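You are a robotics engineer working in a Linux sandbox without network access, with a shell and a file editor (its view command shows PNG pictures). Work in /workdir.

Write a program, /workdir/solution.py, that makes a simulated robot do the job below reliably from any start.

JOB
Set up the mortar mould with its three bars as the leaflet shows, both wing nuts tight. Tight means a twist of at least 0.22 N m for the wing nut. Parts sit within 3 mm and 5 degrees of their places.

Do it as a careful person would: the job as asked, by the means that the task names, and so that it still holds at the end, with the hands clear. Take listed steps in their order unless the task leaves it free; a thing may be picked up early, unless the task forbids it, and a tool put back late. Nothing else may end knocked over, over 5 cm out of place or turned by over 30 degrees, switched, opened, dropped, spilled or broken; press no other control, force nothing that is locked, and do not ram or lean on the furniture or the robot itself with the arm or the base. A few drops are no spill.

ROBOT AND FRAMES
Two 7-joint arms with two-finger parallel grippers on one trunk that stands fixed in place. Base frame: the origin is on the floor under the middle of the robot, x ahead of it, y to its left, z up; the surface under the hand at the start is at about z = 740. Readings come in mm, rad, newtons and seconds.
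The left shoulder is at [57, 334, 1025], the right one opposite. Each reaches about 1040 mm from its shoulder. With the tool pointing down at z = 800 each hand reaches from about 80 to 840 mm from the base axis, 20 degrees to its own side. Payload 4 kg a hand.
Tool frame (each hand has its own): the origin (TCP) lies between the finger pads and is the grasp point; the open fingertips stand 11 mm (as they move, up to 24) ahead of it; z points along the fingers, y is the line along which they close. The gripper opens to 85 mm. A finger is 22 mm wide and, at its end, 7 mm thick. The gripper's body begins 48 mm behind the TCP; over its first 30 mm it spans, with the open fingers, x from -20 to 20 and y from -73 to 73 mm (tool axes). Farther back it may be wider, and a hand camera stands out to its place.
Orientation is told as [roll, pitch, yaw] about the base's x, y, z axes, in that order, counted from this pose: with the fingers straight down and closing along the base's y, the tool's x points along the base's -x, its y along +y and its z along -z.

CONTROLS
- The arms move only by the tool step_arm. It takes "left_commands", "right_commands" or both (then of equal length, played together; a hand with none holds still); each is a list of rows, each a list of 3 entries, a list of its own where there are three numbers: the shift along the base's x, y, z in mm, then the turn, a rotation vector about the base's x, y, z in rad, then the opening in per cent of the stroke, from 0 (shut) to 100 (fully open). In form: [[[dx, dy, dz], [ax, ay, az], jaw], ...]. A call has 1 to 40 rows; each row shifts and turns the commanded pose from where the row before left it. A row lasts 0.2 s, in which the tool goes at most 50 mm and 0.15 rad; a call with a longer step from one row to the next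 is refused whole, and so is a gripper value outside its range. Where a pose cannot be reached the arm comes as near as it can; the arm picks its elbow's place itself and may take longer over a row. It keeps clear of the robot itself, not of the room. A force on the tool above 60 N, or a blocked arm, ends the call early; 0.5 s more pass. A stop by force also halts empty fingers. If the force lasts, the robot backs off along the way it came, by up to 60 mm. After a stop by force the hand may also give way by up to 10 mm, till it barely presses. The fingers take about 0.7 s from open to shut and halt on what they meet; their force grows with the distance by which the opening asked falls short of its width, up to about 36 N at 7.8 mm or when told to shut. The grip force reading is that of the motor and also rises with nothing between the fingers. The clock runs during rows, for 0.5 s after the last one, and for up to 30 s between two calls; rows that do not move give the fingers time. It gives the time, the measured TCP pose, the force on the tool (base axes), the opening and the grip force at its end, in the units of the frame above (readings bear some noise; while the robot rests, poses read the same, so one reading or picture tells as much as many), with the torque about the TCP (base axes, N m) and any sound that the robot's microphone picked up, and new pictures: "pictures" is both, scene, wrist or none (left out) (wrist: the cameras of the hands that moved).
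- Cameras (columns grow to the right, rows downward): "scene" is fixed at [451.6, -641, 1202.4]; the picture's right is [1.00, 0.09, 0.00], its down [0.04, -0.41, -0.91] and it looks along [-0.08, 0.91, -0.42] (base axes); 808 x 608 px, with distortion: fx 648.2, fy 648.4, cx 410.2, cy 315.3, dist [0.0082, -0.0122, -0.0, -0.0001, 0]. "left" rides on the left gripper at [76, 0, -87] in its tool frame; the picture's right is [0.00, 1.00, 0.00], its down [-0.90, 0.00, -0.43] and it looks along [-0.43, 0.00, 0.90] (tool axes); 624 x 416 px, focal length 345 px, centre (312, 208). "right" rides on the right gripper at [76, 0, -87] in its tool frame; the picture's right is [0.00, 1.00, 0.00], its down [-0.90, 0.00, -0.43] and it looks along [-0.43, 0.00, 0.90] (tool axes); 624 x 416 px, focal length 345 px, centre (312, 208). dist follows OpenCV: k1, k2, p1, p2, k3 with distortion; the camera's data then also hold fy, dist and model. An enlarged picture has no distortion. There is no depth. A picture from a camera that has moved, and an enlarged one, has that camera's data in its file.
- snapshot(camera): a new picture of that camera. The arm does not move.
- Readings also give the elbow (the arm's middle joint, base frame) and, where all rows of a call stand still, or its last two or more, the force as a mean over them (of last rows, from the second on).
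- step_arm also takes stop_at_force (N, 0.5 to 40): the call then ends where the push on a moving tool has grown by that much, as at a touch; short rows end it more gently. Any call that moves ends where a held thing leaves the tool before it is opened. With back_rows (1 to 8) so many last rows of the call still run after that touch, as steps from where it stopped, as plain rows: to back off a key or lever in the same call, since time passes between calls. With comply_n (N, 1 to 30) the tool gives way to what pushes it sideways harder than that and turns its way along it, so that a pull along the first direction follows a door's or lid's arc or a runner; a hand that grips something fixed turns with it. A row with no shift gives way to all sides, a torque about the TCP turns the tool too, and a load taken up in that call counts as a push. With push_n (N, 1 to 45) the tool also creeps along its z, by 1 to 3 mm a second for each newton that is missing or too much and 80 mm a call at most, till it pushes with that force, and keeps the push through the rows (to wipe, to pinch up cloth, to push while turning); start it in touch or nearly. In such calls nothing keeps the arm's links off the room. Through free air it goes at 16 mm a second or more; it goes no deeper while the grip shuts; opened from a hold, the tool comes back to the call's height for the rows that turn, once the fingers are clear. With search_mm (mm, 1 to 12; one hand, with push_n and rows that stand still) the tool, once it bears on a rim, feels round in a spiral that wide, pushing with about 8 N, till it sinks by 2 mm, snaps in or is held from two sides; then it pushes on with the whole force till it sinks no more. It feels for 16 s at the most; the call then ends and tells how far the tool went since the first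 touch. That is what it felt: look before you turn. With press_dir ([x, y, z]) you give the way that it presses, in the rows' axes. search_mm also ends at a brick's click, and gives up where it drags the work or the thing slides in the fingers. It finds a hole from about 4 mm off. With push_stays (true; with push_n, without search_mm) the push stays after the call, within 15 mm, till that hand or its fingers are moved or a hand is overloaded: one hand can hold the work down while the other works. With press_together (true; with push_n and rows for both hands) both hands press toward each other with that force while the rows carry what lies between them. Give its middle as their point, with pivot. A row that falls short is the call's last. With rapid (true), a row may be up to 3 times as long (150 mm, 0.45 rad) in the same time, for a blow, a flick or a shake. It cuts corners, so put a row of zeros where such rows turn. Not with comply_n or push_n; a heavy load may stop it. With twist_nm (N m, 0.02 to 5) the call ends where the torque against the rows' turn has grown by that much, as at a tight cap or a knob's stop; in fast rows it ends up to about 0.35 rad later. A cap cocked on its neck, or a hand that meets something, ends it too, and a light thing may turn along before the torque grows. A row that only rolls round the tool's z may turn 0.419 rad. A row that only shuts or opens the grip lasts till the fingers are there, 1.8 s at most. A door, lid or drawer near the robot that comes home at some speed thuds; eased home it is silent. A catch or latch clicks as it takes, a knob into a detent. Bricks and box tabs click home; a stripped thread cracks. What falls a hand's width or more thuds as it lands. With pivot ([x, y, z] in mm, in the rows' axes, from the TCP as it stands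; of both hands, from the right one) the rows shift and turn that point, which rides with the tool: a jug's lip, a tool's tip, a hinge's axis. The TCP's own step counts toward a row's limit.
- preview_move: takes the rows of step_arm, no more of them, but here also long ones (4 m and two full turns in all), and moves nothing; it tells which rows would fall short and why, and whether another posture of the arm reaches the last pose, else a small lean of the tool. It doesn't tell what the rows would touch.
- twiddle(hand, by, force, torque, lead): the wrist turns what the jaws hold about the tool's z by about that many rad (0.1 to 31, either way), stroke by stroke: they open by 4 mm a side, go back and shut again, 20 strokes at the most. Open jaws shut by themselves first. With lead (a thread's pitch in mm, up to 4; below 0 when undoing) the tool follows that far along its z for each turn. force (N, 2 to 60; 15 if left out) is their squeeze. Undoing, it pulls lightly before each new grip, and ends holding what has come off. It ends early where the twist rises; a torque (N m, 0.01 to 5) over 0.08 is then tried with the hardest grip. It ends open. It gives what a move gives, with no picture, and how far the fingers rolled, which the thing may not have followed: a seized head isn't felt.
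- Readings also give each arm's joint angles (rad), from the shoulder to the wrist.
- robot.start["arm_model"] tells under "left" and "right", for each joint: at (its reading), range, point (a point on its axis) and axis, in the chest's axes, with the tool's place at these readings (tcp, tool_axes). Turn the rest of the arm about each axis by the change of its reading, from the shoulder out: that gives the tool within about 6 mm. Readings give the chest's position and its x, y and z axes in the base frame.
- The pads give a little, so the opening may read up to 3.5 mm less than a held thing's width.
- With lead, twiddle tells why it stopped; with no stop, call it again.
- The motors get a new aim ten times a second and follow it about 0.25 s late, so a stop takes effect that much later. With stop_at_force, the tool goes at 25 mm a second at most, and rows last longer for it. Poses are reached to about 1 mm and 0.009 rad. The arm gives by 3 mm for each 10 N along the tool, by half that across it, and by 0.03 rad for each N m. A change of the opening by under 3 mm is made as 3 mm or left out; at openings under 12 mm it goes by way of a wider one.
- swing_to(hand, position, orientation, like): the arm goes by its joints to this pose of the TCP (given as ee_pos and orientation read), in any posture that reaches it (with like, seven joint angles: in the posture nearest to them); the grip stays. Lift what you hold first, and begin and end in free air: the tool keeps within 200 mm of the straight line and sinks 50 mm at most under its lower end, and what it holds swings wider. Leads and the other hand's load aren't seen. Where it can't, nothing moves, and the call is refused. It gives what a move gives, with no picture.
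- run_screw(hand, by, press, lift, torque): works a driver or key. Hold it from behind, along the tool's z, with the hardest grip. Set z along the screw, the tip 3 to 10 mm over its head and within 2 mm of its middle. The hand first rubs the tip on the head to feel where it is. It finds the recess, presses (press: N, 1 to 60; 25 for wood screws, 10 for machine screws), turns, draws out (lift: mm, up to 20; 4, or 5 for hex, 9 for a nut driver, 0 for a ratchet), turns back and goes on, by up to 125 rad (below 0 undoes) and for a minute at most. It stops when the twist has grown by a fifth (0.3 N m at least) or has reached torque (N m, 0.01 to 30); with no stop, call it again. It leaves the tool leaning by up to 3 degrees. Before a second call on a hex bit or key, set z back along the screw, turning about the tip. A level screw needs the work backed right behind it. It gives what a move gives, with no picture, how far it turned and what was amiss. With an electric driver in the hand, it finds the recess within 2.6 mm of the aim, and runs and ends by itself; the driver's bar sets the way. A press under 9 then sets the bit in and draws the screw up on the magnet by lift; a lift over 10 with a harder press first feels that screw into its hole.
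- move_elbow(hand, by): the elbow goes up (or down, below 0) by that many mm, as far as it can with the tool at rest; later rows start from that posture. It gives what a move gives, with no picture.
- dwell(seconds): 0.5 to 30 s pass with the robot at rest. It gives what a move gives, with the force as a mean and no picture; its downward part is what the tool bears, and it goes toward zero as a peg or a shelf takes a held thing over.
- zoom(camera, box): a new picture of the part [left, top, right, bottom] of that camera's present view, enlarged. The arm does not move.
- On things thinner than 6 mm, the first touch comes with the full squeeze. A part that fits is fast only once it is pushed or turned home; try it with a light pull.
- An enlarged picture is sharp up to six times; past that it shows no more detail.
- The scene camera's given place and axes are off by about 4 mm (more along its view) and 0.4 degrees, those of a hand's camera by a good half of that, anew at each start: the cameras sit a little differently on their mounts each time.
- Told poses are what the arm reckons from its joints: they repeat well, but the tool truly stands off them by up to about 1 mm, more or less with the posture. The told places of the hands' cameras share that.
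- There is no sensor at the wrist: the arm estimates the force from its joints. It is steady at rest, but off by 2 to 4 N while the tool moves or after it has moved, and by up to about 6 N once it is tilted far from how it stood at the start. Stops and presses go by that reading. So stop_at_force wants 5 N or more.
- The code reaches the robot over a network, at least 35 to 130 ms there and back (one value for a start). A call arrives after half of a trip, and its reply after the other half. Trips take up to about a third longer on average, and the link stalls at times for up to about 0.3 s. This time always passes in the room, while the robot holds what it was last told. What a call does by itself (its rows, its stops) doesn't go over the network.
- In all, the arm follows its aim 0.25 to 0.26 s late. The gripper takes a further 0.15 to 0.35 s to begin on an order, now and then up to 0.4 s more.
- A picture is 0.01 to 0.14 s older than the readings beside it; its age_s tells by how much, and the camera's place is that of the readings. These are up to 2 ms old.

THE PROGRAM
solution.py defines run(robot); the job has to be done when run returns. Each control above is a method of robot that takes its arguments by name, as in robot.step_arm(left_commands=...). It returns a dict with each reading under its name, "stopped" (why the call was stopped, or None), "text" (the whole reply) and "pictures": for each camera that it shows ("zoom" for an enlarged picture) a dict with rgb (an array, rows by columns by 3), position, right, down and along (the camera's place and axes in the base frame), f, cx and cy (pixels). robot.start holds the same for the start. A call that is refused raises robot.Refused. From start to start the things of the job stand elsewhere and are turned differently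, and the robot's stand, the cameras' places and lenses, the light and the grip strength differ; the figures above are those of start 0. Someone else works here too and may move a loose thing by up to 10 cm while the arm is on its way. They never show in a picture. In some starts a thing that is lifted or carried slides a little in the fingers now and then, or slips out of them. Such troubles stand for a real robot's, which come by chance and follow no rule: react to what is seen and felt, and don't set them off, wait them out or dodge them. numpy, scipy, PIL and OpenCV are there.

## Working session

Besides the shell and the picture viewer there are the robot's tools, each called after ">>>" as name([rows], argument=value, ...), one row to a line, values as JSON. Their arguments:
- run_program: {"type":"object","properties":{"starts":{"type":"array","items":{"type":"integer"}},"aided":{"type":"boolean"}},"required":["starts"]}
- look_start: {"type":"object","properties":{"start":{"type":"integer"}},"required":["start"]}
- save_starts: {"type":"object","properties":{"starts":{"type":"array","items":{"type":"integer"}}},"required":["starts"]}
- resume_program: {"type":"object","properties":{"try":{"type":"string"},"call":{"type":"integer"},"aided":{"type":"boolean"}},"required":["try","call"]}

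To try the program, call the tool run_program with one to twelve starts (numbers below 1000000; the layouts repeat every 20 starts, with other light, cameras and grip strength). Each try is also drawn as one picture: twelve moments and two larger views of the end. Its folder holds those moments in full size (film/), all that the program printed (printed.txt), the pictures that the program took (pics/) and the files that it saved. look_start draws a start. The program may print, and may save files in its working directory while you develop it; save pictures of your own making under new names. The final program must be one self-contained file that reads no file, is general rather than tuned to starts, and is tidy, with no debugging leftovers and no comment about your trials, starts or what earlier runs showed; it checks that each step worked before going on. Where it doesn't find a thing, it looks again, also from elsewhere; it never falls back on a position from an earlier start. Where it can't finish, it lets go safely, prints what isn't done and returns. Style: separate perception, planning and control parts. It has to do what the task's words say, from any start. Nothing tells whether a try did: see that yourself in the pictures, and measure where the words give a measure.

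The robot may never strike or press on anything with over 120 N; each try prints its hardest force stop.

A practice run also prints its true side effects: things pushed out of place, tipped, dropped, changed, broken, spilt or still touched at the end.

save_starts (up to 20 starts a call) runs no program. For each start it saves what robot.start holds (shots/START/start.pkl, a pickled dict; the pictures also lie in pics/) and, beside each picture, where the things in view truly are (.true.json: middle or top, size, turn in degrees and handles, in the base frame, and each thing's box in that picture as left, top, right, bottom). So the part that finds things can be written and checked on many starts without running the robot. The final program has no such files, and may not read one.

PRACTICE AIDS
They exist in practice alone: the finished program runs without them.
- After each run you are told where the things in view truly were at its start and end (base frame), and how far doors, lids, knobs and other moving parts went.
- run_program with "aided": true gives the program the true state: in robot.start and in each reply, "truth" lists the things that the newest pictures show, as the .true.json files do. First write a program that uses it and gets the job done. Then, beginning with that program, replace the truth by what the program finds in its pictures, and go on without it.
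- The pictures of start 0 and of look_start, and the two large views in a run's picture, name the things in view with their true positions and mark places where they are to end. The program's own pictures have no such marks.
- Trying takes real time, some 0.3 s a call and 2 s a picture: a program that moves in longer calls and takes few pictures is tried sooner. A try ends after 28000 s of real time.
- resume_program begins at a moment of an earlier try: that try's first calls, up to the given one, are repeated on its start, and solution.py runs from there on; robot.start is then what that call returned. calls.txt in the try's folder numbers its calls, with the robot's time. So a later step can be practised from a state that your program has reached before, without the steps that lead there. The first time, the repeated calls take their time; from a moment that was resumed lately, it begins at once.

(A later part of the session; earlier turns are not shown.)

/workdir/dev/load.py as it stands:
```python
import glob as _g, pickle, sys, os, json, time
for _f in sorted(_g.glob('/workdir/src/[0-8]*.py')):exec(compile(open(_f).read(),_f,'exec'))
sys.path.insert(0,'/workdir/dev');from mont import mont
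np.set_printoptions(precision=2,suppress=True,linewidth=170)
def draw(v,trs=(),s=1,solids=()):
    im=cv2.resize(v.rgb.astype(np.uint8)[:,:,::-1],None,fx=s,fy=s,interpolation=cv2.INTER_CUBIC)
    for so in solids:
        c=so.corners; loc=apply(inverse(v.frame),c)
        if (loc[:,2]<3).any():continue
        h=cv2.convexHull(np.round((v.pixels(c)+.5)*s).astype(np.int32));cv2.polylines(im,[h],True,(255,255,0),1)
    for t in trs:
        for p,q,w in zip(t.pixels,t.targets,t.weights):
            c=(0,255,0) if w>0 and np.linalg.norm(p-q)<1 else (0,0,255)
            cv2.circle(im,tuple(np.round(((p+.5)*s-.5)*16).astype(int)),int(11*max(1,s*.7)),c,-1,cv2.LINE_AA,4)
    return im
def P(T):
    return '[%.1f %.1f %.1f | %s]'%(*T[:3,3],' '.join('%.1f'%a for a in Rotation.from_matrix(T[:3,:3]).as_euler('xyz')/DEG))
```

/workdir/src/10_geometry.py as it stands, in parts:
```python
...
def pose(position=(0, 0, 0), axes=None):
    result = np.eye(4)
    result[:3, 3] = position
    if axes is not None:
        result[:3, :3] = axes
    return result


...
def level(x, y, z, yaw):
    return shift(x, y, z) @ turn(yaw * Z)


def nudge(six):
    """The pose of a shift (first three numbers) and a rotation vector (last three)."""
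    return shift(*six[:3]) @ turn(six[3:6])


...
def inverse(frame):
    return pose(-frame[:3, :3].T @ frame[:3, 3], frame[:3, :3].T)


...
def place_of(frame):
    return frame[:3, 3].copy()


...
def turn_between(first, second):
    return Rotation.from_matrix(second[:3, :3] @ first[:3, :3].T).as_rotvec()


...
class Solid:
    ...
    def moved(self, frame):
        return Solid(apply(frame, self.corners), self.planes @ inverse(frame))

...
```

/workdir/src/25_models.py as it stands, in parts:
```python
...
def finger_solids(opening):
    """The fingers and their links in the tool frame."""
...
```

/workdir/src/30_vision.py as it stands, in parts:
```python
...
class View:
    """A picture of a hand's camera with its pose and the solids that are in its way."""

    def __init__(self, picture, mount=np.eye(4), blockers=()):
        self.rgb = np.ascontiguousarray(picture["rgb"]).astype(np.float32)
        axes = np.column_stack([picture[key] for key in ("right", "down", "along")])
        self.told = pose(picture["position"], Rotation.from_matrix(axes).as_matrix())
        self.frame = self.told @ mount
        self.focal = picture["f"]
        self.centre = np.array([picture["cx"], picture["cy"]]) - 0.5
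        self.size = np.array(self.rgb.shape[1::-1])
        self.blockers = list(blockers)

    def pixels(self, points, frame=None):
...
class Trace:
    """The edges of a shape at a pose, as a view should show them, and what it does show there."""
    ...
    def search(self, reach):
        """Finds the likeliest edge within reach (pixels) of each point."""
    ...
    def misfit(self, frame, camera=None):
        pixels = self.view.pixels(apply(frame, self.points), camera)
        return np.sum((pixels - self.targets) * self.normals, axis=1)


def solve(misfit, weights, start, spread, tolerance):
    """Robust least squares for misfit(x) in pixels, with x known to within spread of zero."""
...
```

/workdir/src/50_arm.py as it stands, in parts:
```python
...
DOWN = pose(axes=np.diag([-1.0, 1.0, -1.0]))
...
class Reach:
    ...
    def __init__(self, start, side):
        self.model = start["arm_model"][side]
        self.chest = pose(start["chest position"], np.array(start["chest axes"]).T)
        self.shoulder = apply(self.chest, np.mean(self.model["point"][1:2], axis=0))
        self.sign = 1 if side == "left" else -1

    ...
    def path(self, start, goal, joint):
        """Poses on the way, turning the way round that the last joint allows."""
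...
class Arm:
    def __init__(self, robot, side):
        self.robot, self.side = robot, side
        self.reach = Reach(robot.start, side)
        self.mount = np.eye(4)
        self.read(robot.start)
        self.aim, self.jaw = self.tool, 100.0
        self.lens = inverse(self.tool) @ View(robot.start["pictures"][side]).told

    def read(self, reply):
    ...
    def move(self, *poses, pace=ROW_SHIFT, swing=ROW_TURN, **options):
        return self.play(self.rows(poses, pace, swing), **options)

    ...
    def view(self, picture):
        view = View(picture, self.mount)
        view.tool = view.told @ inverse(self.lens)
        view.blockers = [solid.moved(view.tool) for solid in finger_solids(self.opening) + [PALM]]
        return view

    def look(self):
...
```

View /workdir/pics/m.png

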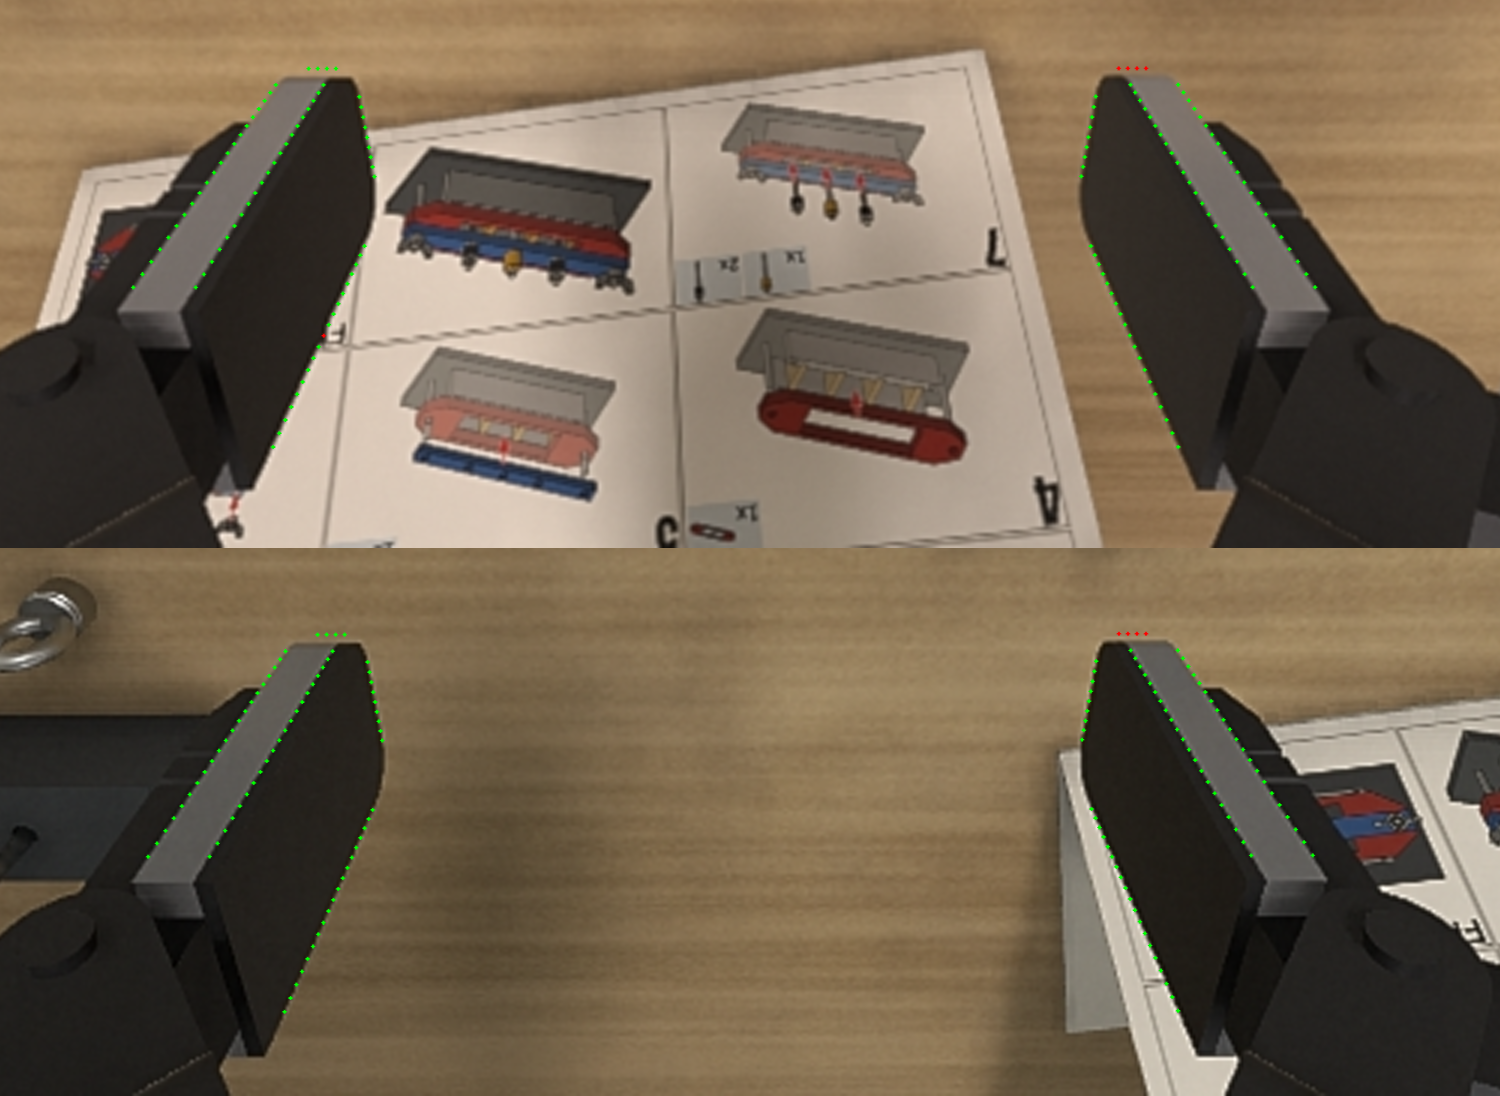

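```bash
cd /workdir; python3 - <<'EOF'
exec(open('dev/load.py').read())
D=pickle.load(open('runs/007_start0/D.pkl','rb'))
NOM=pose((75.7,0,-87),Rotation.from_euler('xyz',[-25.47,0,90],degrees=True).as_matrix())
for k in ('base','wall','rack','nut'):
  for d in D[k]:
    T=pose(d['p'],d['R']);print(k,d['p'].round(),place_of(View(d['pic']).told)-place_of(T@NOM),1e3*turn_between(T@NOM,View(d['pic']).told))
F=level(515.9,250.9,740,-84.5*DEG)
for mode in('told','tool'):
    vs=[View(d['pic']) for d in D['base']]
    if mode=='tool':
        for v,d in zip(vs,D['base']):v.told=pose(d['p'],d['R'])@NOM
    x=np.array([1,0.9,-1.4,0,0,0,0,0,0,0]);sp=np.array([3,3,3,.005,.005,.005,10,10,3,.1])
    for r in (5,3,2,2):
        for v in vs:v.frame=v.told@nudge(x[:6])
        Q=lambda x:F@level(*x[6:])
        trs=[Trace(v,BASE,Q(x)).search(r) for v in vs]
        mf=lambda x:np.concatenate([t.misfit(Q(x),t.view.told@nudge(x[:6])) for t in trs])
        w=np.concatenate([t.weights for t in trs])
        x,C=solve(mf,w,x,sp,r/4)
    print(mode,x*[1,1,1,1e3,1e3,1e3,1,1,1,1e3],np.median(np.abs(mf(x)[w>0])),P(Q(x)))
    for v in vs:
        y=np.zeros(4)
        for r in(3,2,2):
            t=Trace(v,BASE,Q(x)@level(*y)).search(r);y,_=solve(lambda y:t.misfit(Q(x)@level(*y)),t.weights,y,np.array([3,3,3,.1]),.5)
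        print('   ',y*[1,1,1,1e3])
EOF
```

```text
base [526. 250. 937.] [-0.13  1.15  0.41] [-2.48  0.67  0.29]
base [418. 250. 909.] [0.01 0.6  0.64] [-2.09  1.25  1.12]
base [497. 216. 934.] [-0.28  1.09  0.2 ] [-2.49 -0.08 -0.7 ]
base [520. 213. 934.] [-0.18  0.78  0.4 ] [-1.21  0.78 -0.23]
base [515. 255. 968.] [0.21 0.97 0.36] [-1.33  0.93  0.25]
base [549. 230. 933.] [-0.1   1.21  0.55] [-1.58  0.22 -0.15]
base [555. 254. 934.] [0.04 0.98 0.  ] [-3.27  1.36 -1.02]
base [568. 160. 941.] [-0.22  1.02  0.18] [-2.62  0.52 -0.23]
wall [443. 608. 865.] [-0.19  0.91  0.23] [-2.48  1.13 -0.66]
wall [436. 560. 910.] [-0.53  1.03  0.27] [-2.6  -0.09  0.6 ]
wall [454. 564. 910.] [-0.08  0.93  0.28] [-1.62  1.27 -0.86]
rack [348.  43. 889.] [0.17 1.08 0.51] [-2.8   0.54 -0.5 ]
rack [324.  30. 899.] [-0.21  1.13  0.25] [-0.94  0.56 -0.72]
rack [299.  18. 895.] [-0.3   1.14  0.33] [-2.24 -0.11 -0.72]
nut [ 394. -115.  830.] [-0.16  0.85  0.61] [-2.41 -1.2  -0.38]
nut [ 346. -149.  833.] [-0.28  1.23  0.53] [-1.72  0.14  0.26]
nut [336. -90. 833.] [-0.25  0.44  0.63] [-2.02  0.3  -0.1 ]
nut [375. -89. 838.] [-0.38  1.13  0.48] [-3.46  0.26 -0.03]
told [ 2.    0.17 -2.69 -3.27 -3.83  4.41  0.02  0.04 -0.11 -1.48] 0.263024961876649 [515.9 250.9 739.9 | 0.0 0.0 -84.6]
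    [-0.04 -0.05  0.1   1.34]
    [ 0.11  0.25 -0.27  1.5 ]
    [-0.07 -0.06 -0.19 -0.73]
    [0.06 0.26 0.26 0.14]
    [ 0.03 -0.2   0.37  0.52]
    [-0.06  0.02  0.11 -0.85]
    [ 0.16  0.03  0.19 -0.59]
    [-0.37 -0.33 -0.94 -1.77]
tool [ 1.84  0.69 -2.68 -1.85 -3.55  3.85  0.4   0.3  -0.31 -0.83] 0.2701949831950198 [516.2 250.5 739.7 | 0.0 0.0 -84.5]
    [-0.01  0.05 -0.08  0.43]
    [ 0.07  0.23 -0.4  -1.2 ]
    [-0.11 -0.12  0.2  -0.84]
    [0.09 0.41 0.19 0.11]
    [ 0.16 -0.35  0.27  0.13]
    [ 0.2  -0.15 -0.12 -0.41]
    [-0.23 -0.03  0.17  1.71]
    [-0.27 -0.18 -0.32 -1.31]
```

```bash
cd /workdir; python3 - <<'EOF'
import re
s=open('src/30_vision.py').read()
s=s.replace('''    def __init__(self, picture, mount=np.eye(4), blockers=()):
        self.rgb = np.ascontiguousarray(picture["rgb"]).astype(np.float32)
        axes = np.column_stack([picture[key] for key in ("right", "down", "along")])
        self.told = pose(picture["position"], Rotation.from_matrix(axes).as_matrix())
        self.frame = self.told @ mount
''','''    def __init__(self, picture, tool, lens, opening):
        self.rgb = np.ascontiguousarray(picture["rgb"]).astype(np.float32)
        self.tool, self.frame, self.opening = tool, tool @ lens, opening
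''').replace('''        self.blockers = list(blockers)
''','''        self.blockers = [solid.moved(tool) for solid in finger_solids(opening) + [PALM]]
''')
open('src/30_vision.py','w').write(s)
s=open('src/50_arm.py').read()
s=s.replace("        self.mount = np.eye(4)\n","")
s=s.replace('''        self.lens = inverse(self.tool) @ View(robot.start["pictures"][side]).told
''','''        picture = robot.start["pictures"][side]
        axes = np.column_stack([picture[key] for key in ("right", "down", "along")])
        self.lens = inverse(self.tool) @ pose(picture["position"], Rotation.from_matrix(axes).as_matrix())
''')
s=s.replace('''        view = View(picture, self.mount)
        view.tool = view.told @ inverse(self.lens)
        view.blockers = [solid.moved(view.tool) for solid in finger_solids(self.opening) + [PALM]]
        return view
''','''        return View(picture, self.tool, self.lens, self.opening)
''')
open('src/50_arm.py','w').write(s)
EOF
cat >> dev/load.py <<'EOF'
def pack(v):return dict(rgb=v.rgb.astype(np.uint8),f=v.focal,cx=v.centre[0]+.5,cy=v.centre[1]+.5,tool=v.tool,lens=inverse(v.tool)@v.frame,opening=v.opening)
def unpack(d):return View(d,d['tool'],d['lens'],d['opening'])
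EOF
cat > solution.py <<'EOF'
exec(open('/workdir/dev/load.py').read())
def run(robot):
    L=Arm(robot,'left');R=Arm(robot,'right');out={'left':[],'right':[]}
    def go(a,x,y,z,yaw):
        g=level(x,y,z,yaw*DEG)@DOWN
        ok=a.move(*a.reach.path(a.aim,g,a.joints[6]))
        if not ok:print(a.side,x,y,yaw,[l for l in a.text.split('\n') if 'reach' in l],a.joints)
    def look(a):out[a.side].append(pack(a.look()))
    go(L,480,520,1040,90)
    for y,yaw in((-110,90),(-320,90),(-110,270),(-320,270)):go(R,480,y,1040,yaw);look(R)
    go(R,400,-480,1060,180)
    for y,yaw in((520,90),(300,90),(80,90),(80,270),(300,270),(520,270)):go(L,480,y,1040,yaw);look(L)
    pickle.dump(out,open('survey.pkl','wb'))
    print(L.joints,R.joints)
EOF
```

```text
(no output)
```

>>> run_program(starts=[3,6,13,17])

```text
start 3: the program ran to its end; ended at 46 s after 23 calls; force stops 0; side effects: none; picture: runs/009_start3/film.png
truly, at the start (base frame, mm): mould base middle [500.0, 177.0, 788.0], turned -74.0 degrees; grooved wall middle [388.0, 91.0, 760.0], turned 93.0 degrees; grooved wall middle [634.0, 410.0, 760.0], turned 38.0 degrees; brass divider middle [480.0, -83.0, 766.0], turned -90.0 degrees; brass divider middle [480.0, -127.0, 766.0], turned -90.0 degrees; brass divider middle [481.0, -171.0, 766.0], turned -90.0 degrees; brass divider middle [481.0, -215.0, 766.0], turned -90.0 degrees; red hopper frame middle [659.0, 163.0, 748.0], turned -85.0 degrees; blue bar guide middle [567.0, -241.0, 746.0], turned 83.0 degrees; black collared bar middle [675.0, -216.0, 788.0], turned -108.0 degrees; yellow collared bar middle [658.0, -268.0, 788.0], turned -108.0 degrees; black collared bar middle [691.0, -164.0, 788.0], turned -108.0 degrees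; wing nut middle [828.0, -190.0, 748.0], turned -118.0 degrees; wing nut middle [688.0, -15.0, 748.0], turned -146.0 degrees; divider holder middle [481.0, -149.0, 749.0], turned -90.0 degrees; bar holder middle [675.0, -216.0, 756.0], turned -108.0 degrees
truly, at the end (base frame, mm): mould base middle [500.0, 177.0, 788.0], turned -74.0 degrees; grooved wall middle [388.0, 91.0, 760.0], turned 93.0 degrees; grooved wall middle [634.0, 410.0, 760.0], turned 38.0 degrees; brass divider middle [480.0, -83.0, 766.0], turned -90.0 degrees; brass divider middle [480.0, -127.0, 766.0], turned -90.0 degrees; brass divider middle [481.0, -171.0, 766.0], turned -90.0 degrees; brass divider middle [481.0, -215.0, 766.0], turned -90.0 degrees; red hopper frame middle [659.0, 163.0, 748.0], turned -85.0 degrees; blue bar guide middle [567.0, -241.0, 746.0], turned 83.0 degrees; black collared bar middle [675.0, -216.0, 788.0], turned -108.0 degrees; yellow collared bar middle [658.0, -268.0, 788.0], turned -108.0 degrees; black collared bar middle [691.0, -164.0, 788.0], turned -108.0 degrees; wing nut middle [828.0, -190.0, 748.0], turned -118.0 degrees; wing nut middle [688.0, -15.0, 748.0], turned -146.0 degrees
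[-0.09  0.39  0.5   1.43 -0.19  1.37 -0.97] [-0.77  0.18 -0.43  1.63  0.08  1.35  0.33]

start 6: the program ran to its end; ended at 45 s after 23 calls; force stops 0; side effects: none; picture: runs/009_start6/film.png
truly, at the start (base frame, mm): mould base middle [548.0, 31.0, 788.0], turned -88.0 degrees; grooved wall middle [380.0, 110.0, 760.0], turned 62.0 degrees; grooved wall middle [475.0, 412.0, 760.0], turned 94.0 degrees; brass divider middle [429.0, -210.0, 766.0], turned -109.0 degrees; brass divider middle [415.0, -251.0, 766.0], turned -109.0 degrees; brass divider middle [400.0, -293.0, 766.0], turned -109.0 degrees; brass divider middle [386.0, -334.0, 766.0], turned -109.0 degrees; red hopper frame middle [605.0, 354.0, 748.0], turned -91.0 degrees; blue bar guide middle [465.0, -10.0, 746.0], turned -90.0 degrees; black collared bar middle [594.0, -220.0, 788.0], turned -104.0 degrees; yellow collared bar middle [581.0, -274.0, 788.0], turned -104.0 degrees; black collared bar middle [607.0, -167.0, 788.0], turned -104.0 degrees; wing nut middle [669.0, -208.0, 748.0], turned -98.0 degrees; wing nut middle [655.0, 9.0, 748.0], turned 36.0 degrees; divider holder middle [407.0, -272.0, 749.0], turned -109.0 degrees; bar holder middle [594.0, -220.0, 756.0], turned -104.0 degrees
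truly, at the end (base frame, mm): mould base middle [548.0, 31.0, 788.0], turned -88.0 degrees; grooved wall middle [380.0, 110.0, 760.0], turned 62.0 degrees; grooved wall middle [475.0, 412.0, 760.0], turned 94.0 degrees; brass divider middle [429.0, -210.0, 766.0], turned -109.0 degrees; brass divider middle [415.0, -251.0, 766.0], turned -109.0 degrees; brass divider middle [400.0, -293.0, 766.0], turned -109.0 degrees; brass divider middle [386.0, -334.0, 766.0], turned -109.0 degrees; red hopper frame middle [605.0, 354.0, 748.0], turned -91.0 degrees; blue bar guide middle [465.0, -10.0, 746.0], turned -90.0 degrees; black collared bar middle [594.0, -220.0, 788.0], turned -104.0 degrees; yellow collared bar middle [581.0, -274.0, 788.0], turned -104.0 degrees; black collared bar middle [607.0, -167.0, 788.0], turned -104.0 degrees; wing nut middle [669.0, -208.0, 748.0], turned -98.0 degrees; wing nut middle [655.0, 9.0, 748.0], turned 36.0 degrees; divider holder middle [407.0, -272.0, 749.0], turned -109.0 degrees; bar holder middle [594.0, -220.0, 756.0], turned -104.0 degrees
[ 0.06  0.43  0.76  1.43 -0.29  1.4  -0.87] [ 1.71 -0.69  1.39  1.67  0.68  1.61 -0.35]

start 13: the program ran to its end; ended at 42 s after 22 calls; force stops 0; side effects: none; picture: runs/009_start13/film.png
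truly, at the start (base frame, mm): mould base middle [538.0, 211.0, 788.0], turned -87.0 degrees; grooved wall middle [385.0, 462.0, 760.0], turned -122.0 degrees; grooved wall middle [238.0, 330.0, 760.0], turned -96.0 degrees; brass divider middle [363.0, -39.0, 766.0], turned -74.0 degrees; brass divider middle [375.0, -81.0, 766.0], turned -74.0 degrees; brass divider middle [387.0, -123.0, 766.0], turned -74.0 degrees; brass divider middle [398.0, -166.0, 766.0], turned -74.0 degrees; red hopper frame middle [521.0, 496.0, 748.0], turned -76.0 degrees; blue bar guide middle [343.0, 155.0, 746.0], turned 117.0 degrees; black collared bar middle [554.0, -20.0, 788.0], turned -100.0 degrees; yellow collared bar middle [545.0, -74.0, 788.0], turned -100.0 degrees; black collared bar middle [564.0, 34.0, 788.0], turned -100.0 degrees; wing nut middle [474.0, -228.0, 748.0], turned -30.0 degrees; wing nut middle [746.0, -28.0, 748.0], turned 125.0 degrees; divider holder middle [381.0, -102.0, 749.0], turned -74.0 degrees; bar holder middle [554.0, -20.0, 756.0], turned -100.0 degrees
truly, at the end (base frame, mm): mould base middle [538.0, 211.0, 788.0], turned -87.0 degrees; grooved wall middle [385.0, 462.0, 760.0], turned -122.0 degrees; grooved wall middle [238.0, 330.0, 760.0], turned -96.0 degrees; brass divider middle [363.0, -39.0, 766.0], turned -74.0 degrees; brass divider middle [375.0, -81.0, 766.0], turned -74.0 degrees; brass divider middle [387.0, -123.0, 766.0], turned -74.0 degrees; brass divider middle [398.0, -166.0, 766.0], turned -74.0 degrees; red hopper frame middle [521.0, 496.0, 748.0], turned -76.0 degrees; blue bar guide middle [343.0, 155.0, 746.0], turned 117.0 degrees; black collared bar middle [554.0, -20.0, 788.0], turned -100.0 degrees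; yellow collared bar middle [545.0, -74.0, 788.0], turned -100.0 degrees; black collared bar middle [564.0, 34.0, 788.0], turned -100.0 degrees; wing nut middle [474.0, -228.0, 748.0], turned -30.0 degrees; wing nut middle [746.0, -28.0, 748.0], turned 125.0 degrees; leaflet middle [740.0, 268.0, 873.0], turned -87.0 degrees
[-0.1   0.39  0.5   1.43 -0.19  1.37 -0.97] [-0.36  0.15  0.07  1.64 -0.02  1.34  0.43]

start 17: the program ran to its end; ended at 44 s after 22 calls; force stops 0; side effects: none; picture: runs/009_start17/film.png
truly, at the start (base frame, mm): mould base middle [631.0, 156.0, 788.0], turned 178.0 degrees; grooved wall middle [425.0, 495.0, 760.0], turned -92.0 degrees; grooved wall middle [479.0, 360.0, 760.0], turned -95.0 degrees; brass divider middle [580.0, 27.0, 766.0], turned -90.0 degrees; brass divider middle [581.0, -17.0, 766.0], turned -90.0 degrees; brass divider middle [581.0, -61.0, 766.0], turned -90.0 degrees; brass divider middle [581.0, -105.0, 766.0], turned -90.0 degrees; red hopper frame middle [705.0, 463.0, 748.0], turned -79.0 degrees; blue bar guide middle [401.0, 86.0, 746.0], turned -96.0 degrees; black collared bar middle [693.0, -55.0, 788.0], turned -113.0 degrees; yellow collared bar middle [671.0, -106.0, 788.0], turned -113.0 degrees; black collared bar middle [715.0, -5.0, 788.0], turned -113.0 degrees; wing nut middle [460.0, 62.0, 748.0], turned 171.0 degrees; wing nut middle [450.0, -163.0, 748.0], turned 21.0 degrees; divider holder middle [581.0, -39.0, 749.0], turned -90.0 degrees; bar holder middle [693.0, -55.0, 756.0], turned -113.0 degrees
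truly, at the end (base frame, mm): mould base middle [631.0, 156.0, 788.0], turned 178.0 degrees; grooved wall middle [425.0, 495.0, 760.0], turned -92.0 degrees; grooved wall middle [479.0, 360.0, 760.0], turned -95.0 degrees; brass divider middle [580.0, 27.0, 766.0], turned -90.0 degrees; brass divider middle [581.0, -17.0, 766.0], turned -90.0 degrees; brass divider middle [581.0, -61.0, 766.0], turned -90.0 degrees; brass divider middle [581.0, -105.0, 766.0], turned -90.0 degrees; red hopper frame middle [705.0, 463.0, 748.0], turned -79.0 degrees; blue bar guide middle [401.0, 86.0, 746.0], turned -96.0 degrees; black collared bar middle [693.0, -55.0, 788.0], turned -113.0 degrees; yellow collared bar middle [671.0, -106.0, 788.0], turned -113.0 degrees; black collared bar middle [715.0, -5.0, 788.0], turned -113.0 degrees; wing nut middle [460.0, 62.0, 748.0], turned 171.0 degrees; wing nut middle [450.0, -163.0, 748.0], turned 21.0 degrees
[-0.1   0.39  0.49  1.42 -0.18  1.38 -0.97] [-0.37  0.15  0.06  1.66 -0.01  1.33  0.44]
```

```bash
cd /workdir; ls -la . src dev runs; cat src/10_geometry.py src/20_shapes.py src/25_models.py
```

```text
.:
total 40
drwxr-xr-x  8 agent agent 4096 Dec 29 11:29 .
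drwxr-xr-x 22 root  root  4096 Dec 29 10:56 ..
drwxr-xr-x  3 agent agent 4096 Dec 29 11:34 dev
drwxr-xr-x  2 agent agent 4096 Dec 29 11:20 pics
drwxr-xr-x 13 agent agent 4096 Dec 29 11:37 runs
drwxr-xr-x 22 agent agent 4096 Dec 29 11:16 shots
-rw-r--r--  1 agent agent  712 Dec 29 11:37 solution.py
drwxr-xr-x  2 agent agent 4096 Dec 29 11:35 src
drwxr-xr-x  3 agent agent 4096 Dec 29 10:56 start0
-rw-r--r--  1 agent agent  678 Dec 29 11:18 summ.py

dev:
total 32
drwxr-xr-x 3 agent agent 4096 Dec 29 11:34 .
drwxr-xr-x 8 agent agent 4096 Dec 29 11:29 ..
drwxr-xr-x 2 agent agent 4096 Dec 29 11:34 __pycache__
-rw-r--r-- 1 agent agent  440 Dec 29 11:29 cal0.pkl
-rw-r--r-- 1 agent agent 2673 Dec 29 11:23 lib0.py
-rw-r--r-- 1 agent agent 1240 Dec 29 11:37 load.py
-rw-r--r-- 1 agent agent 1647 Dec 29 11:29 meas.py
-rw-r--r-- 1 agent agent  638 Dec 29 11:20 mont.py

runs:
total 52
drwxr-xr-x 13 agent agent 4096 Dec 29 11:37 .
drwxr-xr-x  8 agent agent 4096 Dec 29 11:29 ..
drwxr-xr-x  4 agent agent 4096 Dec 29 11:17 002_start0
drwxr-xr-x  4 agent agent 4096 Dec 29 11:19 003_start0
drwxr-xr-x  4 agent agent 4096 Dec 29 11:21 004_start0
drwxr-xr-x  4 agent agent 4096 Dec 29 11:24 005_start0
drwxr-xr-x  4 agent agent 4096 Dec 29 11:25 006_start0
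drwxr-xr-x  4 agent agent 4096 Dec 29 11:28 007_start0
drwxr-xr-x  4 agent agent 4096 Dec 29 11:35 008_start0
drwxr-xr-x  4 agent agent 4096 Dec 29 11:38 009_start13
drwxr-xr-x  4 agent agent 4096 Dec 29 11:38 009_start17
drwxr-xr-x  4 agent agent 4096 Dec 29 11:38 009_start3
drwxr-xr-x  4 agent agent 4096 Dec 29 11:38 009_start6

src:
total 44
drwxr-xr-x 2 agent agent 4096 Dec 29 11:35 .
drwxr-xr-x 8 agent agent 4096 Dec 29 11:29 ..
-rw-r--r-- 1 agent agent 3480 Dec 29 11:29 10_geometry.py
-rw-r--r-- 1 agent agent 5875 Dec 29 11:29 20_shapes.py
-rw-r--r-- 1 agent agent 4583 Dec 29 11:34 25_models.py
-rw-r--r-- 1 agent agent 5388 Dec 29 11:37 30_vision.py
-rw-r--r-- 1 agent agent 6207 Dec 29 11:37 50_arm.py
"""Sets up the mortar mould: walls, dividers, hopper frame, bar guide, wing nuts and bars.

Lengths are in mm, angles in rad and poses are 4x4 matrices in the robot's base frame.
"""
import itertools
from dataclasses import dataclass, field

import cv2
import numpy as np
from scipy import ndimage
from scipy.spatial import ConvexHull
from scipy.spatial.transform import Rotation

# ======================================================================================
# Geometry
# ======================================================================================

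X, Y, Z = np.eye(3)
DEG = np.pi / 180


def pose(position=(0, 0, 0), axes=None):
    result = np.eye(4)
    result[:3, 3] = position
    if axes is not None:
        result[:3, :3] = axes
    return result


def shift(x=0.0, y=0.0, z=0.0):
    return pose((x, y, z))


def turn(vector):
    return pose(axes=Rotation.from_rotvec(vector).as_matrix())


def level(x, y, z, yaw):
    return shift(x, y, z) @ turn(yaw * Z)


def nudge(six):
    """The pose of a shift (first three numbers) and a rotation vector (last three)."""
    return shift(*six[:3]) @ turn(six[3:6])


def about(point, motion):
    """The motion, taken about the given point instead of the origin."""
    return pose(point) @ motion @ pose(-np.asarray(point, float))


def inverse(frame):
    return pose(-frame[:3, :3].T @ frame[:3, 3], frame[:3, :3].T)


def apply(frame, points):
    return np.asarray(points, float) @ frame[:3, :3].T + frame[:3, 3]


def place_of(frame):
    return frame[:3, 3].copy()


def yaw_of(frame):
    return np.arctan2(frame[1, 0], frame[0, 0])


def turn_between(first, second):
    return Rotation.from_matrix(second[:3, :3] @ first[:3, :3].T).as_rotvec()


def angle_between(first, second):
    return np.linalg.norm(turn_between(first, second))


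def distance(first, second):
    return np.linalg.norm(first[:3, 3] - second[:3, 3])


def wrap(angle, period=2 * np.pi):
    return (angle + period / 2) % period - period / 2


def unit(vectors):
    vectors = np.asarray(vectors, float)
    return vectors / np.maximum(np.linalg.norm(vectors, axis=-1, keepdims=True), 1e-9)


class Solid:
    """A convex body, given by its corners."""

    def __init__(self, corners, planes=None):
        self.corners = np.asarray(corners, float)
        if planes is None:
            planes = np.unique(ConvexHull(self.corners).equations.round(5), axis=0)
        self.planes = planes

    def moved(self, frame):
        return Solid(apply(frame, self.corners), self.planes @ inverse(frame))

    def gap(self, points):
        """How far the points are outside (a lower bound; below 0 inside)."""
        return (points @ self.planes[:, :3].T + self.planes[:, 3]).max(axis=-1)

    def hides(self, eye, points, margin):
        """Which lines from the eye to the points pass through the body, grown by the margin."""
        start = self.planes[:, :3] @ eye + self.planes[:, 3] - margin
        slope = (points - eye) @ self.planes[:, :3].T
        slope[np.abs(slope) < 1e-9] = 1e-9
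        cut = -start / slope
        enters = np.where(slope < 0, cut, 0.0).max(axis=1)
        leaves = np.where(slope > 0, cut, 1.0).min(axis=1)
        return enters < leaves


def block(xs, ys, zs):
    return Solid(list(itertools.product(xs, ys, zs)))


def rectangle(half_x, half_y, x=0.0, y=0.0):
    return [(x - half_x, y - half_y), (x + half_x, y - half_y),
            (x + half_x, y + half_y), (x - half_x, y + half_y)]


# ======================================================================================
# Models of the parts and of the gripper
# ======================================================================================


class Shape:
    """A thing's visible edges, as points along them, and the solids that it is made of.

    Each edge point has a tangent and the two faces that meet there, each as its normal and as
    the way across it to the next edge. Round flanks give an outline that depends on the view.
    """

    def __init__(self, name, spacing=3.0):
        self.name, self.spacing = name, spacing
        self.edges = np.zeros((0, 6, 3))
        self.tags = np.zeros(0, "U8")
        self.flanks, self.solids = [], []

    def _add(self, tag, *columns):
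        rows = np.stack(np.broadcast_arrays(*columns), axis=1)
        self.edges = np.concatenate([self.edges, rows])
        self.tags = np.concatenate([self.tags, [tag] * len(rows)])

    def _line(self, tag, start, end, *faces):
        length = np.linalg.norm(end - start)
        count = max(2, round(length / self.spacing))
        inset = min(1.2, 0.35 * length) / length
        along = np.linspace(inset, 1 - inset, count)[:, None]
        self._add(tag, start + along * (end - start), (end - start) / length, *faces)

    def prism(self, outline, low, high, tag="side", solid=True, across=6.0, frame=np.eye(4)):
        """An outline (anticlockwise round the material) drawn out along the frame's z."""
        ring = apply(frame, [(x, y, low) for x, y in outline])
        up = frame[:3, 2]
        rise = (high - low) * up
        for before, start, end in zip(np.roll(ring, 1, 0), ring, np.roll(ring, -1, 0)):
            out = unit(np.cross(end - start, up))
            self._line(tag, start + rise, end + rise, up, -across * out, out, -rise)
            self._line("foot", start, end, -up, -across * out, out, rise)
            if np.cross(start - before, end - start) @ up > 0:
                self._line("corner", start, start + rise, out, end - start,
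                           unit(np.cross(start - before, up)), before - start)
        if solid:
            self.solids.append(Solid(np.vstack([ring, ring + rise])))
        return self

    def _spokes(self, radius, frame):
        count = max(12, round(4 * np.pi * radius / self.spacing))
        angles = (np.arange(count) + 0.5) * 2 * np.pi / count
        return np.outer(np.cos(angles), frame[:3, 0]) + np.outer(np.sin(angles), frame[:3, 1])

    def hole(self, centre, radius, facing=1, tag="hole", frame=np.eye(4)):
        """The mouth of a hole in a face that looks up (1) or down (-1) the frame's z."""
        out, normal = self._spokes(radius, frame), facing * frame[:3, 2]
        self._add(tag, apply(frame, centre) + radius * out, np.cross(normal, out),
                  normal, 6.0 * out, normal, 6.0 * out)
        return self

    def rod(self, centre, low, high, radius, top_radius=None, rims=(True, True), tag="rod",
            frame=np.eye(4)):
        """A cylinder or cut cone along the frame's z, with or without its two rims as edges."""
        up = frame[:3, 2]
        ends = apply(frame, [(*centre, low), (*centre, high)])
        radii = (radius, top_radius or radius)
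        corners = []
        for end, size, facing, is_edge in zip(ends, radii, (-1, 1), rims):
            out = self._spokes(size, frame)
            if is_edge:
                self._add(tag + "rim", end + size * out, np.cross(up, out), facing * up,
                          -size * out, out, -facing * (high - low) * up)
            corners.append(end + size * self._spokes(0, frame))
        self.flanks.append((ends, radii, tag))
        self.solids.append(Solid(np.vstack(corners)))
        return self

    def outline(self, eye, pixel):
        """Points, tangents and tags of the edges that face the eye and stand clear of others.

        pixel is the angle that one pixel of the picture spans.
        """
        point, tangent, *faces = self.edges.transpose(1, 0, 2)
        reach = np.linalg.norm(eye - point, axis=1)
        sight = (eye - point) / reach[:, None]
        sideways = unit(np.cross(tangent, sight))
        seen, crowded = np.zeros(len(point), bool), np.zeros(len(point), bool)
        for normal, across in (faces[:2], faces[2:]):
            facing = np.sum(normal * sight, axis=1) > 0
            width = np.abs(np.sum(across * sideways, axis=1)) / (reach * pixel)
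            seen |= facing
            crowded |= facing & (width > 0.5) & (width < 2.5)
        keep = seen & ~crowded & (np.abs(np.sum(tangent * sight, axis=1)) < 0.95)
        points, tangents, tags = [point[keep]], [tangent[keep]], list(self.tags[keep])
        for ends, radii, tag in self.flanks:
            axis, length = unit(ends[1] - ends[0]), np.linalg.norm(ends[1] - ends[0])
            away = eye - ends[0]
            height, off_axis = away @ axis, away - (away @ axis) * axis
            spread = np.linalg.norm(off_axis)
            lean = (radii[0] + (radii[1] - radii[0]) * height / length) / max(spread, 1e-6)
            count = min(round(length / self.spacing) + 1,
                        int(length * spread / (away @ away) / pixel / 2.5))
            if abs(lean) > 0.7 or count < 1:
                continue
            along = ((np.arange(count) + 1) / (count + 1))[:, None]
            for side in (-1, 1):
                out = lean * off_axis + side * np.sqrt(1 - lean ** 2) * np.cross(axis, off_axis)
                low, high = ends + np.outer(radii, unit(out))
                points.append(low + along * (high - low))
                tangents.append(np.tile(unit(high - low), (count, 1)))
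                tags += [tag] * count
        return np.vstack(points), np.vstack(tangents), np.array(tags)

    def solids_at(self, frame):
        return [solid.moved(frame) for solid in self.solids]


# A part's frame has its origin under its middle, x along its length and z up as it is built in.
PLATE_TOP, WALL_TOP, FRAME_TOP, GUIDE_TOP, STUD_TOP = 12.0, 52.0, 68.0, 80.0, 96.0
STUD_X, PIN_X, PIN_Y, PIN_TOP = 110.0, 86.0, 26.0, 24.0
GROOVES = (-72.0, -24.0, 24.0, 72.0)
BAR_HOLES = (-48.0, 0.0, 48.0)
COLLAR_LOW, COLLAR_HIGH = 58.0, 76.0
RACK_SLOTS, HOLDER_HOLES, HOLDER_FLOOR = (-66.0, -22.0, 22.0, 66.0), (-55.0, 0.0, 55.0), 6.0
WING = [(7.0, 2.6), (18.1, 8.4), (19.8, 20.3), (13.0, 21.2), (6.7, 11.2)]
BOSS_RADIUS, BOSS_HEIGHT = 8.4, 11.2
THREAD_PITCH = 1.25


def base_shape():
    shape = Shape("mould base").prism(rectangle(128, 50), 0, PLATE_TOP)
    for end in (-1, 1):
        stud = (end * STUD_X, 0)
        shape.rod(stud, PLATE_TOP, STUD_TOP - 1, 3.95, rims=(False, False), tag="stud")
        shape.rod(stud, STUD_TOP - 1, STUD_TOP, 3.9, 3.1, rims=(False, True), tag="stud")
        for side in (-1, 1):
            pin = (end * PIN_X, side * PIN_Y)
            shape.rod(pin, PLATE_TOP, PIN_TOP - 4, 3, rims=(False, False), tag="pin")
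            shape.rod(pin, PIN_TOP - 4, PIN_TOP, 3, 1.75, rims=(False, True), tag="pin")
    return shape


def wall_shape():
    """The grooves are on the side of positive y."""
    outline = [(-94, -6), (94, -6), (94, 6)]
    for x in GROOVES[::-1]:
        outline += [(x + 4.25, 6), (x + 4.25, 2), (x - 4.25, 2), (x - 4.25, 6)]
    shape = Shape("wall", 2.0).prism(outline + [(-94, 6)], 0, 40)
    for end in (-1, 1):
        shape.hole((end * PIN_X, 0, 39.8), 3.3).hole((end * PIN_X, 0, 0.2), 3.3, facing=-1)
    return shape


def frame_shape():
    half = [(98, -28), (122, -12), (122, 12), (98, 28)]
    shape = Shape("hopper frame").prism(half + [(-x, -y) for x, y in half], 0, 16, solid=False)
    shape.prism(rectangle(68, 21)[::-1], 0, 16, tag="window", solid=False)
    for end in (-1, 1):
        shape.hole((end * STUD_X, 0, 15.2), 4.5).hole((end * STUD_X, 0, 0.8), 4.5, facing=-1)
        shape.solids.append(block((-68, 68), (21 * end, 28 * end), (0, 16)))
        shape.solids.append(Solid([(end * x, y, z) for x, y in half + [(68, 28), (68, -28)]
                                   for z in (0, 15.3)]))
    return shape


def guide_shape():
    shape = Shape("bar guide").prism(rectangle(122, 9), 0, 12, solid=False)
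    shape.solids.append(block((-122, 122), (-9, 9), (0, 11.3)))
    for x in (-STUD_X, *BAR_HOLES, STUD_X):
        shape.hole((x, 0, 11.2), 4.5).hole((x, 0, 0.8), 4.5, facing=-1)
    return shape


def bar_shape(name):
    shape = Shape(name, 2.0).rod((0, 0), 0, COLLAR_LOW, 3.8, rims=(True, False), tag="shank")
    shape.rod((0, 0), COLLAR_LOW + 0.5, COLLAR_HIGH - 0.5, 8.4, tag="collar")
    return shape.rod((0, 0), COLLAR_HIGH - 0.5, 83.6, 4.0, rims=(False, True), tag="head")


def nut_shape():
    """The wings stand along x."""
    shape = Shape("wing nut", 1.5).rod((0, 0), 0.2, BOSS_HEIGHT - 0.2, BOSS_RADIUS, tag="boss")
    shape.hole((0, 0, BOSS_HEIGHT - 0.2), 4.4).hole((0, 0, 0.2), 4.4, facing=-1)
    for yaw in (0, np.pi):
        shape.prism(WING, -2.1, 2.1, tag="wing", frame=turn(yaw * Z) @ turn(90 * DEG * X))
    return shape


def rack_shape():
    shape = Shape("divider holder").prism(rectangle(90, 30), 0, 18, solid=False)
    shape.solids.append(block((-90, 90), (-30, 30), (0, 18)))
    return shape


BASE, WALL, FRAME, GUIDE, NUT = base_shape(), wall_shape(), frame_shape(), guide_shape(), nut_shape()
DIVIDER = Shape("divider", 2.0).prism(rectangle(3.85, 23.35), 0.1, 39.9)
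BLACK_BAR, YELLOW_BAR = bar_shape("black bar"), bar_shape("yellow bar")
RACK, HOLDER = rack_shape(), Shape("bar holder").prism(rectangle(77, 26), 0, 32)

FULL_OPENING = 85.0


def fingertip(opening):
    """How far the fingertips stand ahead of the TCP."""
    return np.sqrt(57.5 ** 2 - (opening / 2 - 5.6) ** 2) - 33.0


def finger_solids(opening):
    """The fingers and their links in the tool frame."""
    face, tip = opening / 2, fingertip(opening)
    sections = (
        (11.0, [(face, tip), (face + 7.5, tip), (face, tip - 38), (face + 13, tip - 24),
                (face + 14, tip - 38)]),
        (13.5, [(face + 2, tip - 38), (face + 15, tip - 33), (face + 31, tip - 47),
                (face + 31, tip - 56), (face + 2, tip - 50)]),
        (19.5, [(face + 1.5, tip - 41), (face + 12, tip - 41), (face + 30, tip - 54),
                (min(face + 58, 70), -80), (8, -80)]))
    return [Solid([(x, side * y, z) for x in (-half, half) for y, z in section])
            for side in (-1, 1) for half, section in sections]


PALM = block((-38, 38), (-38, 38), (-150, -68))
```

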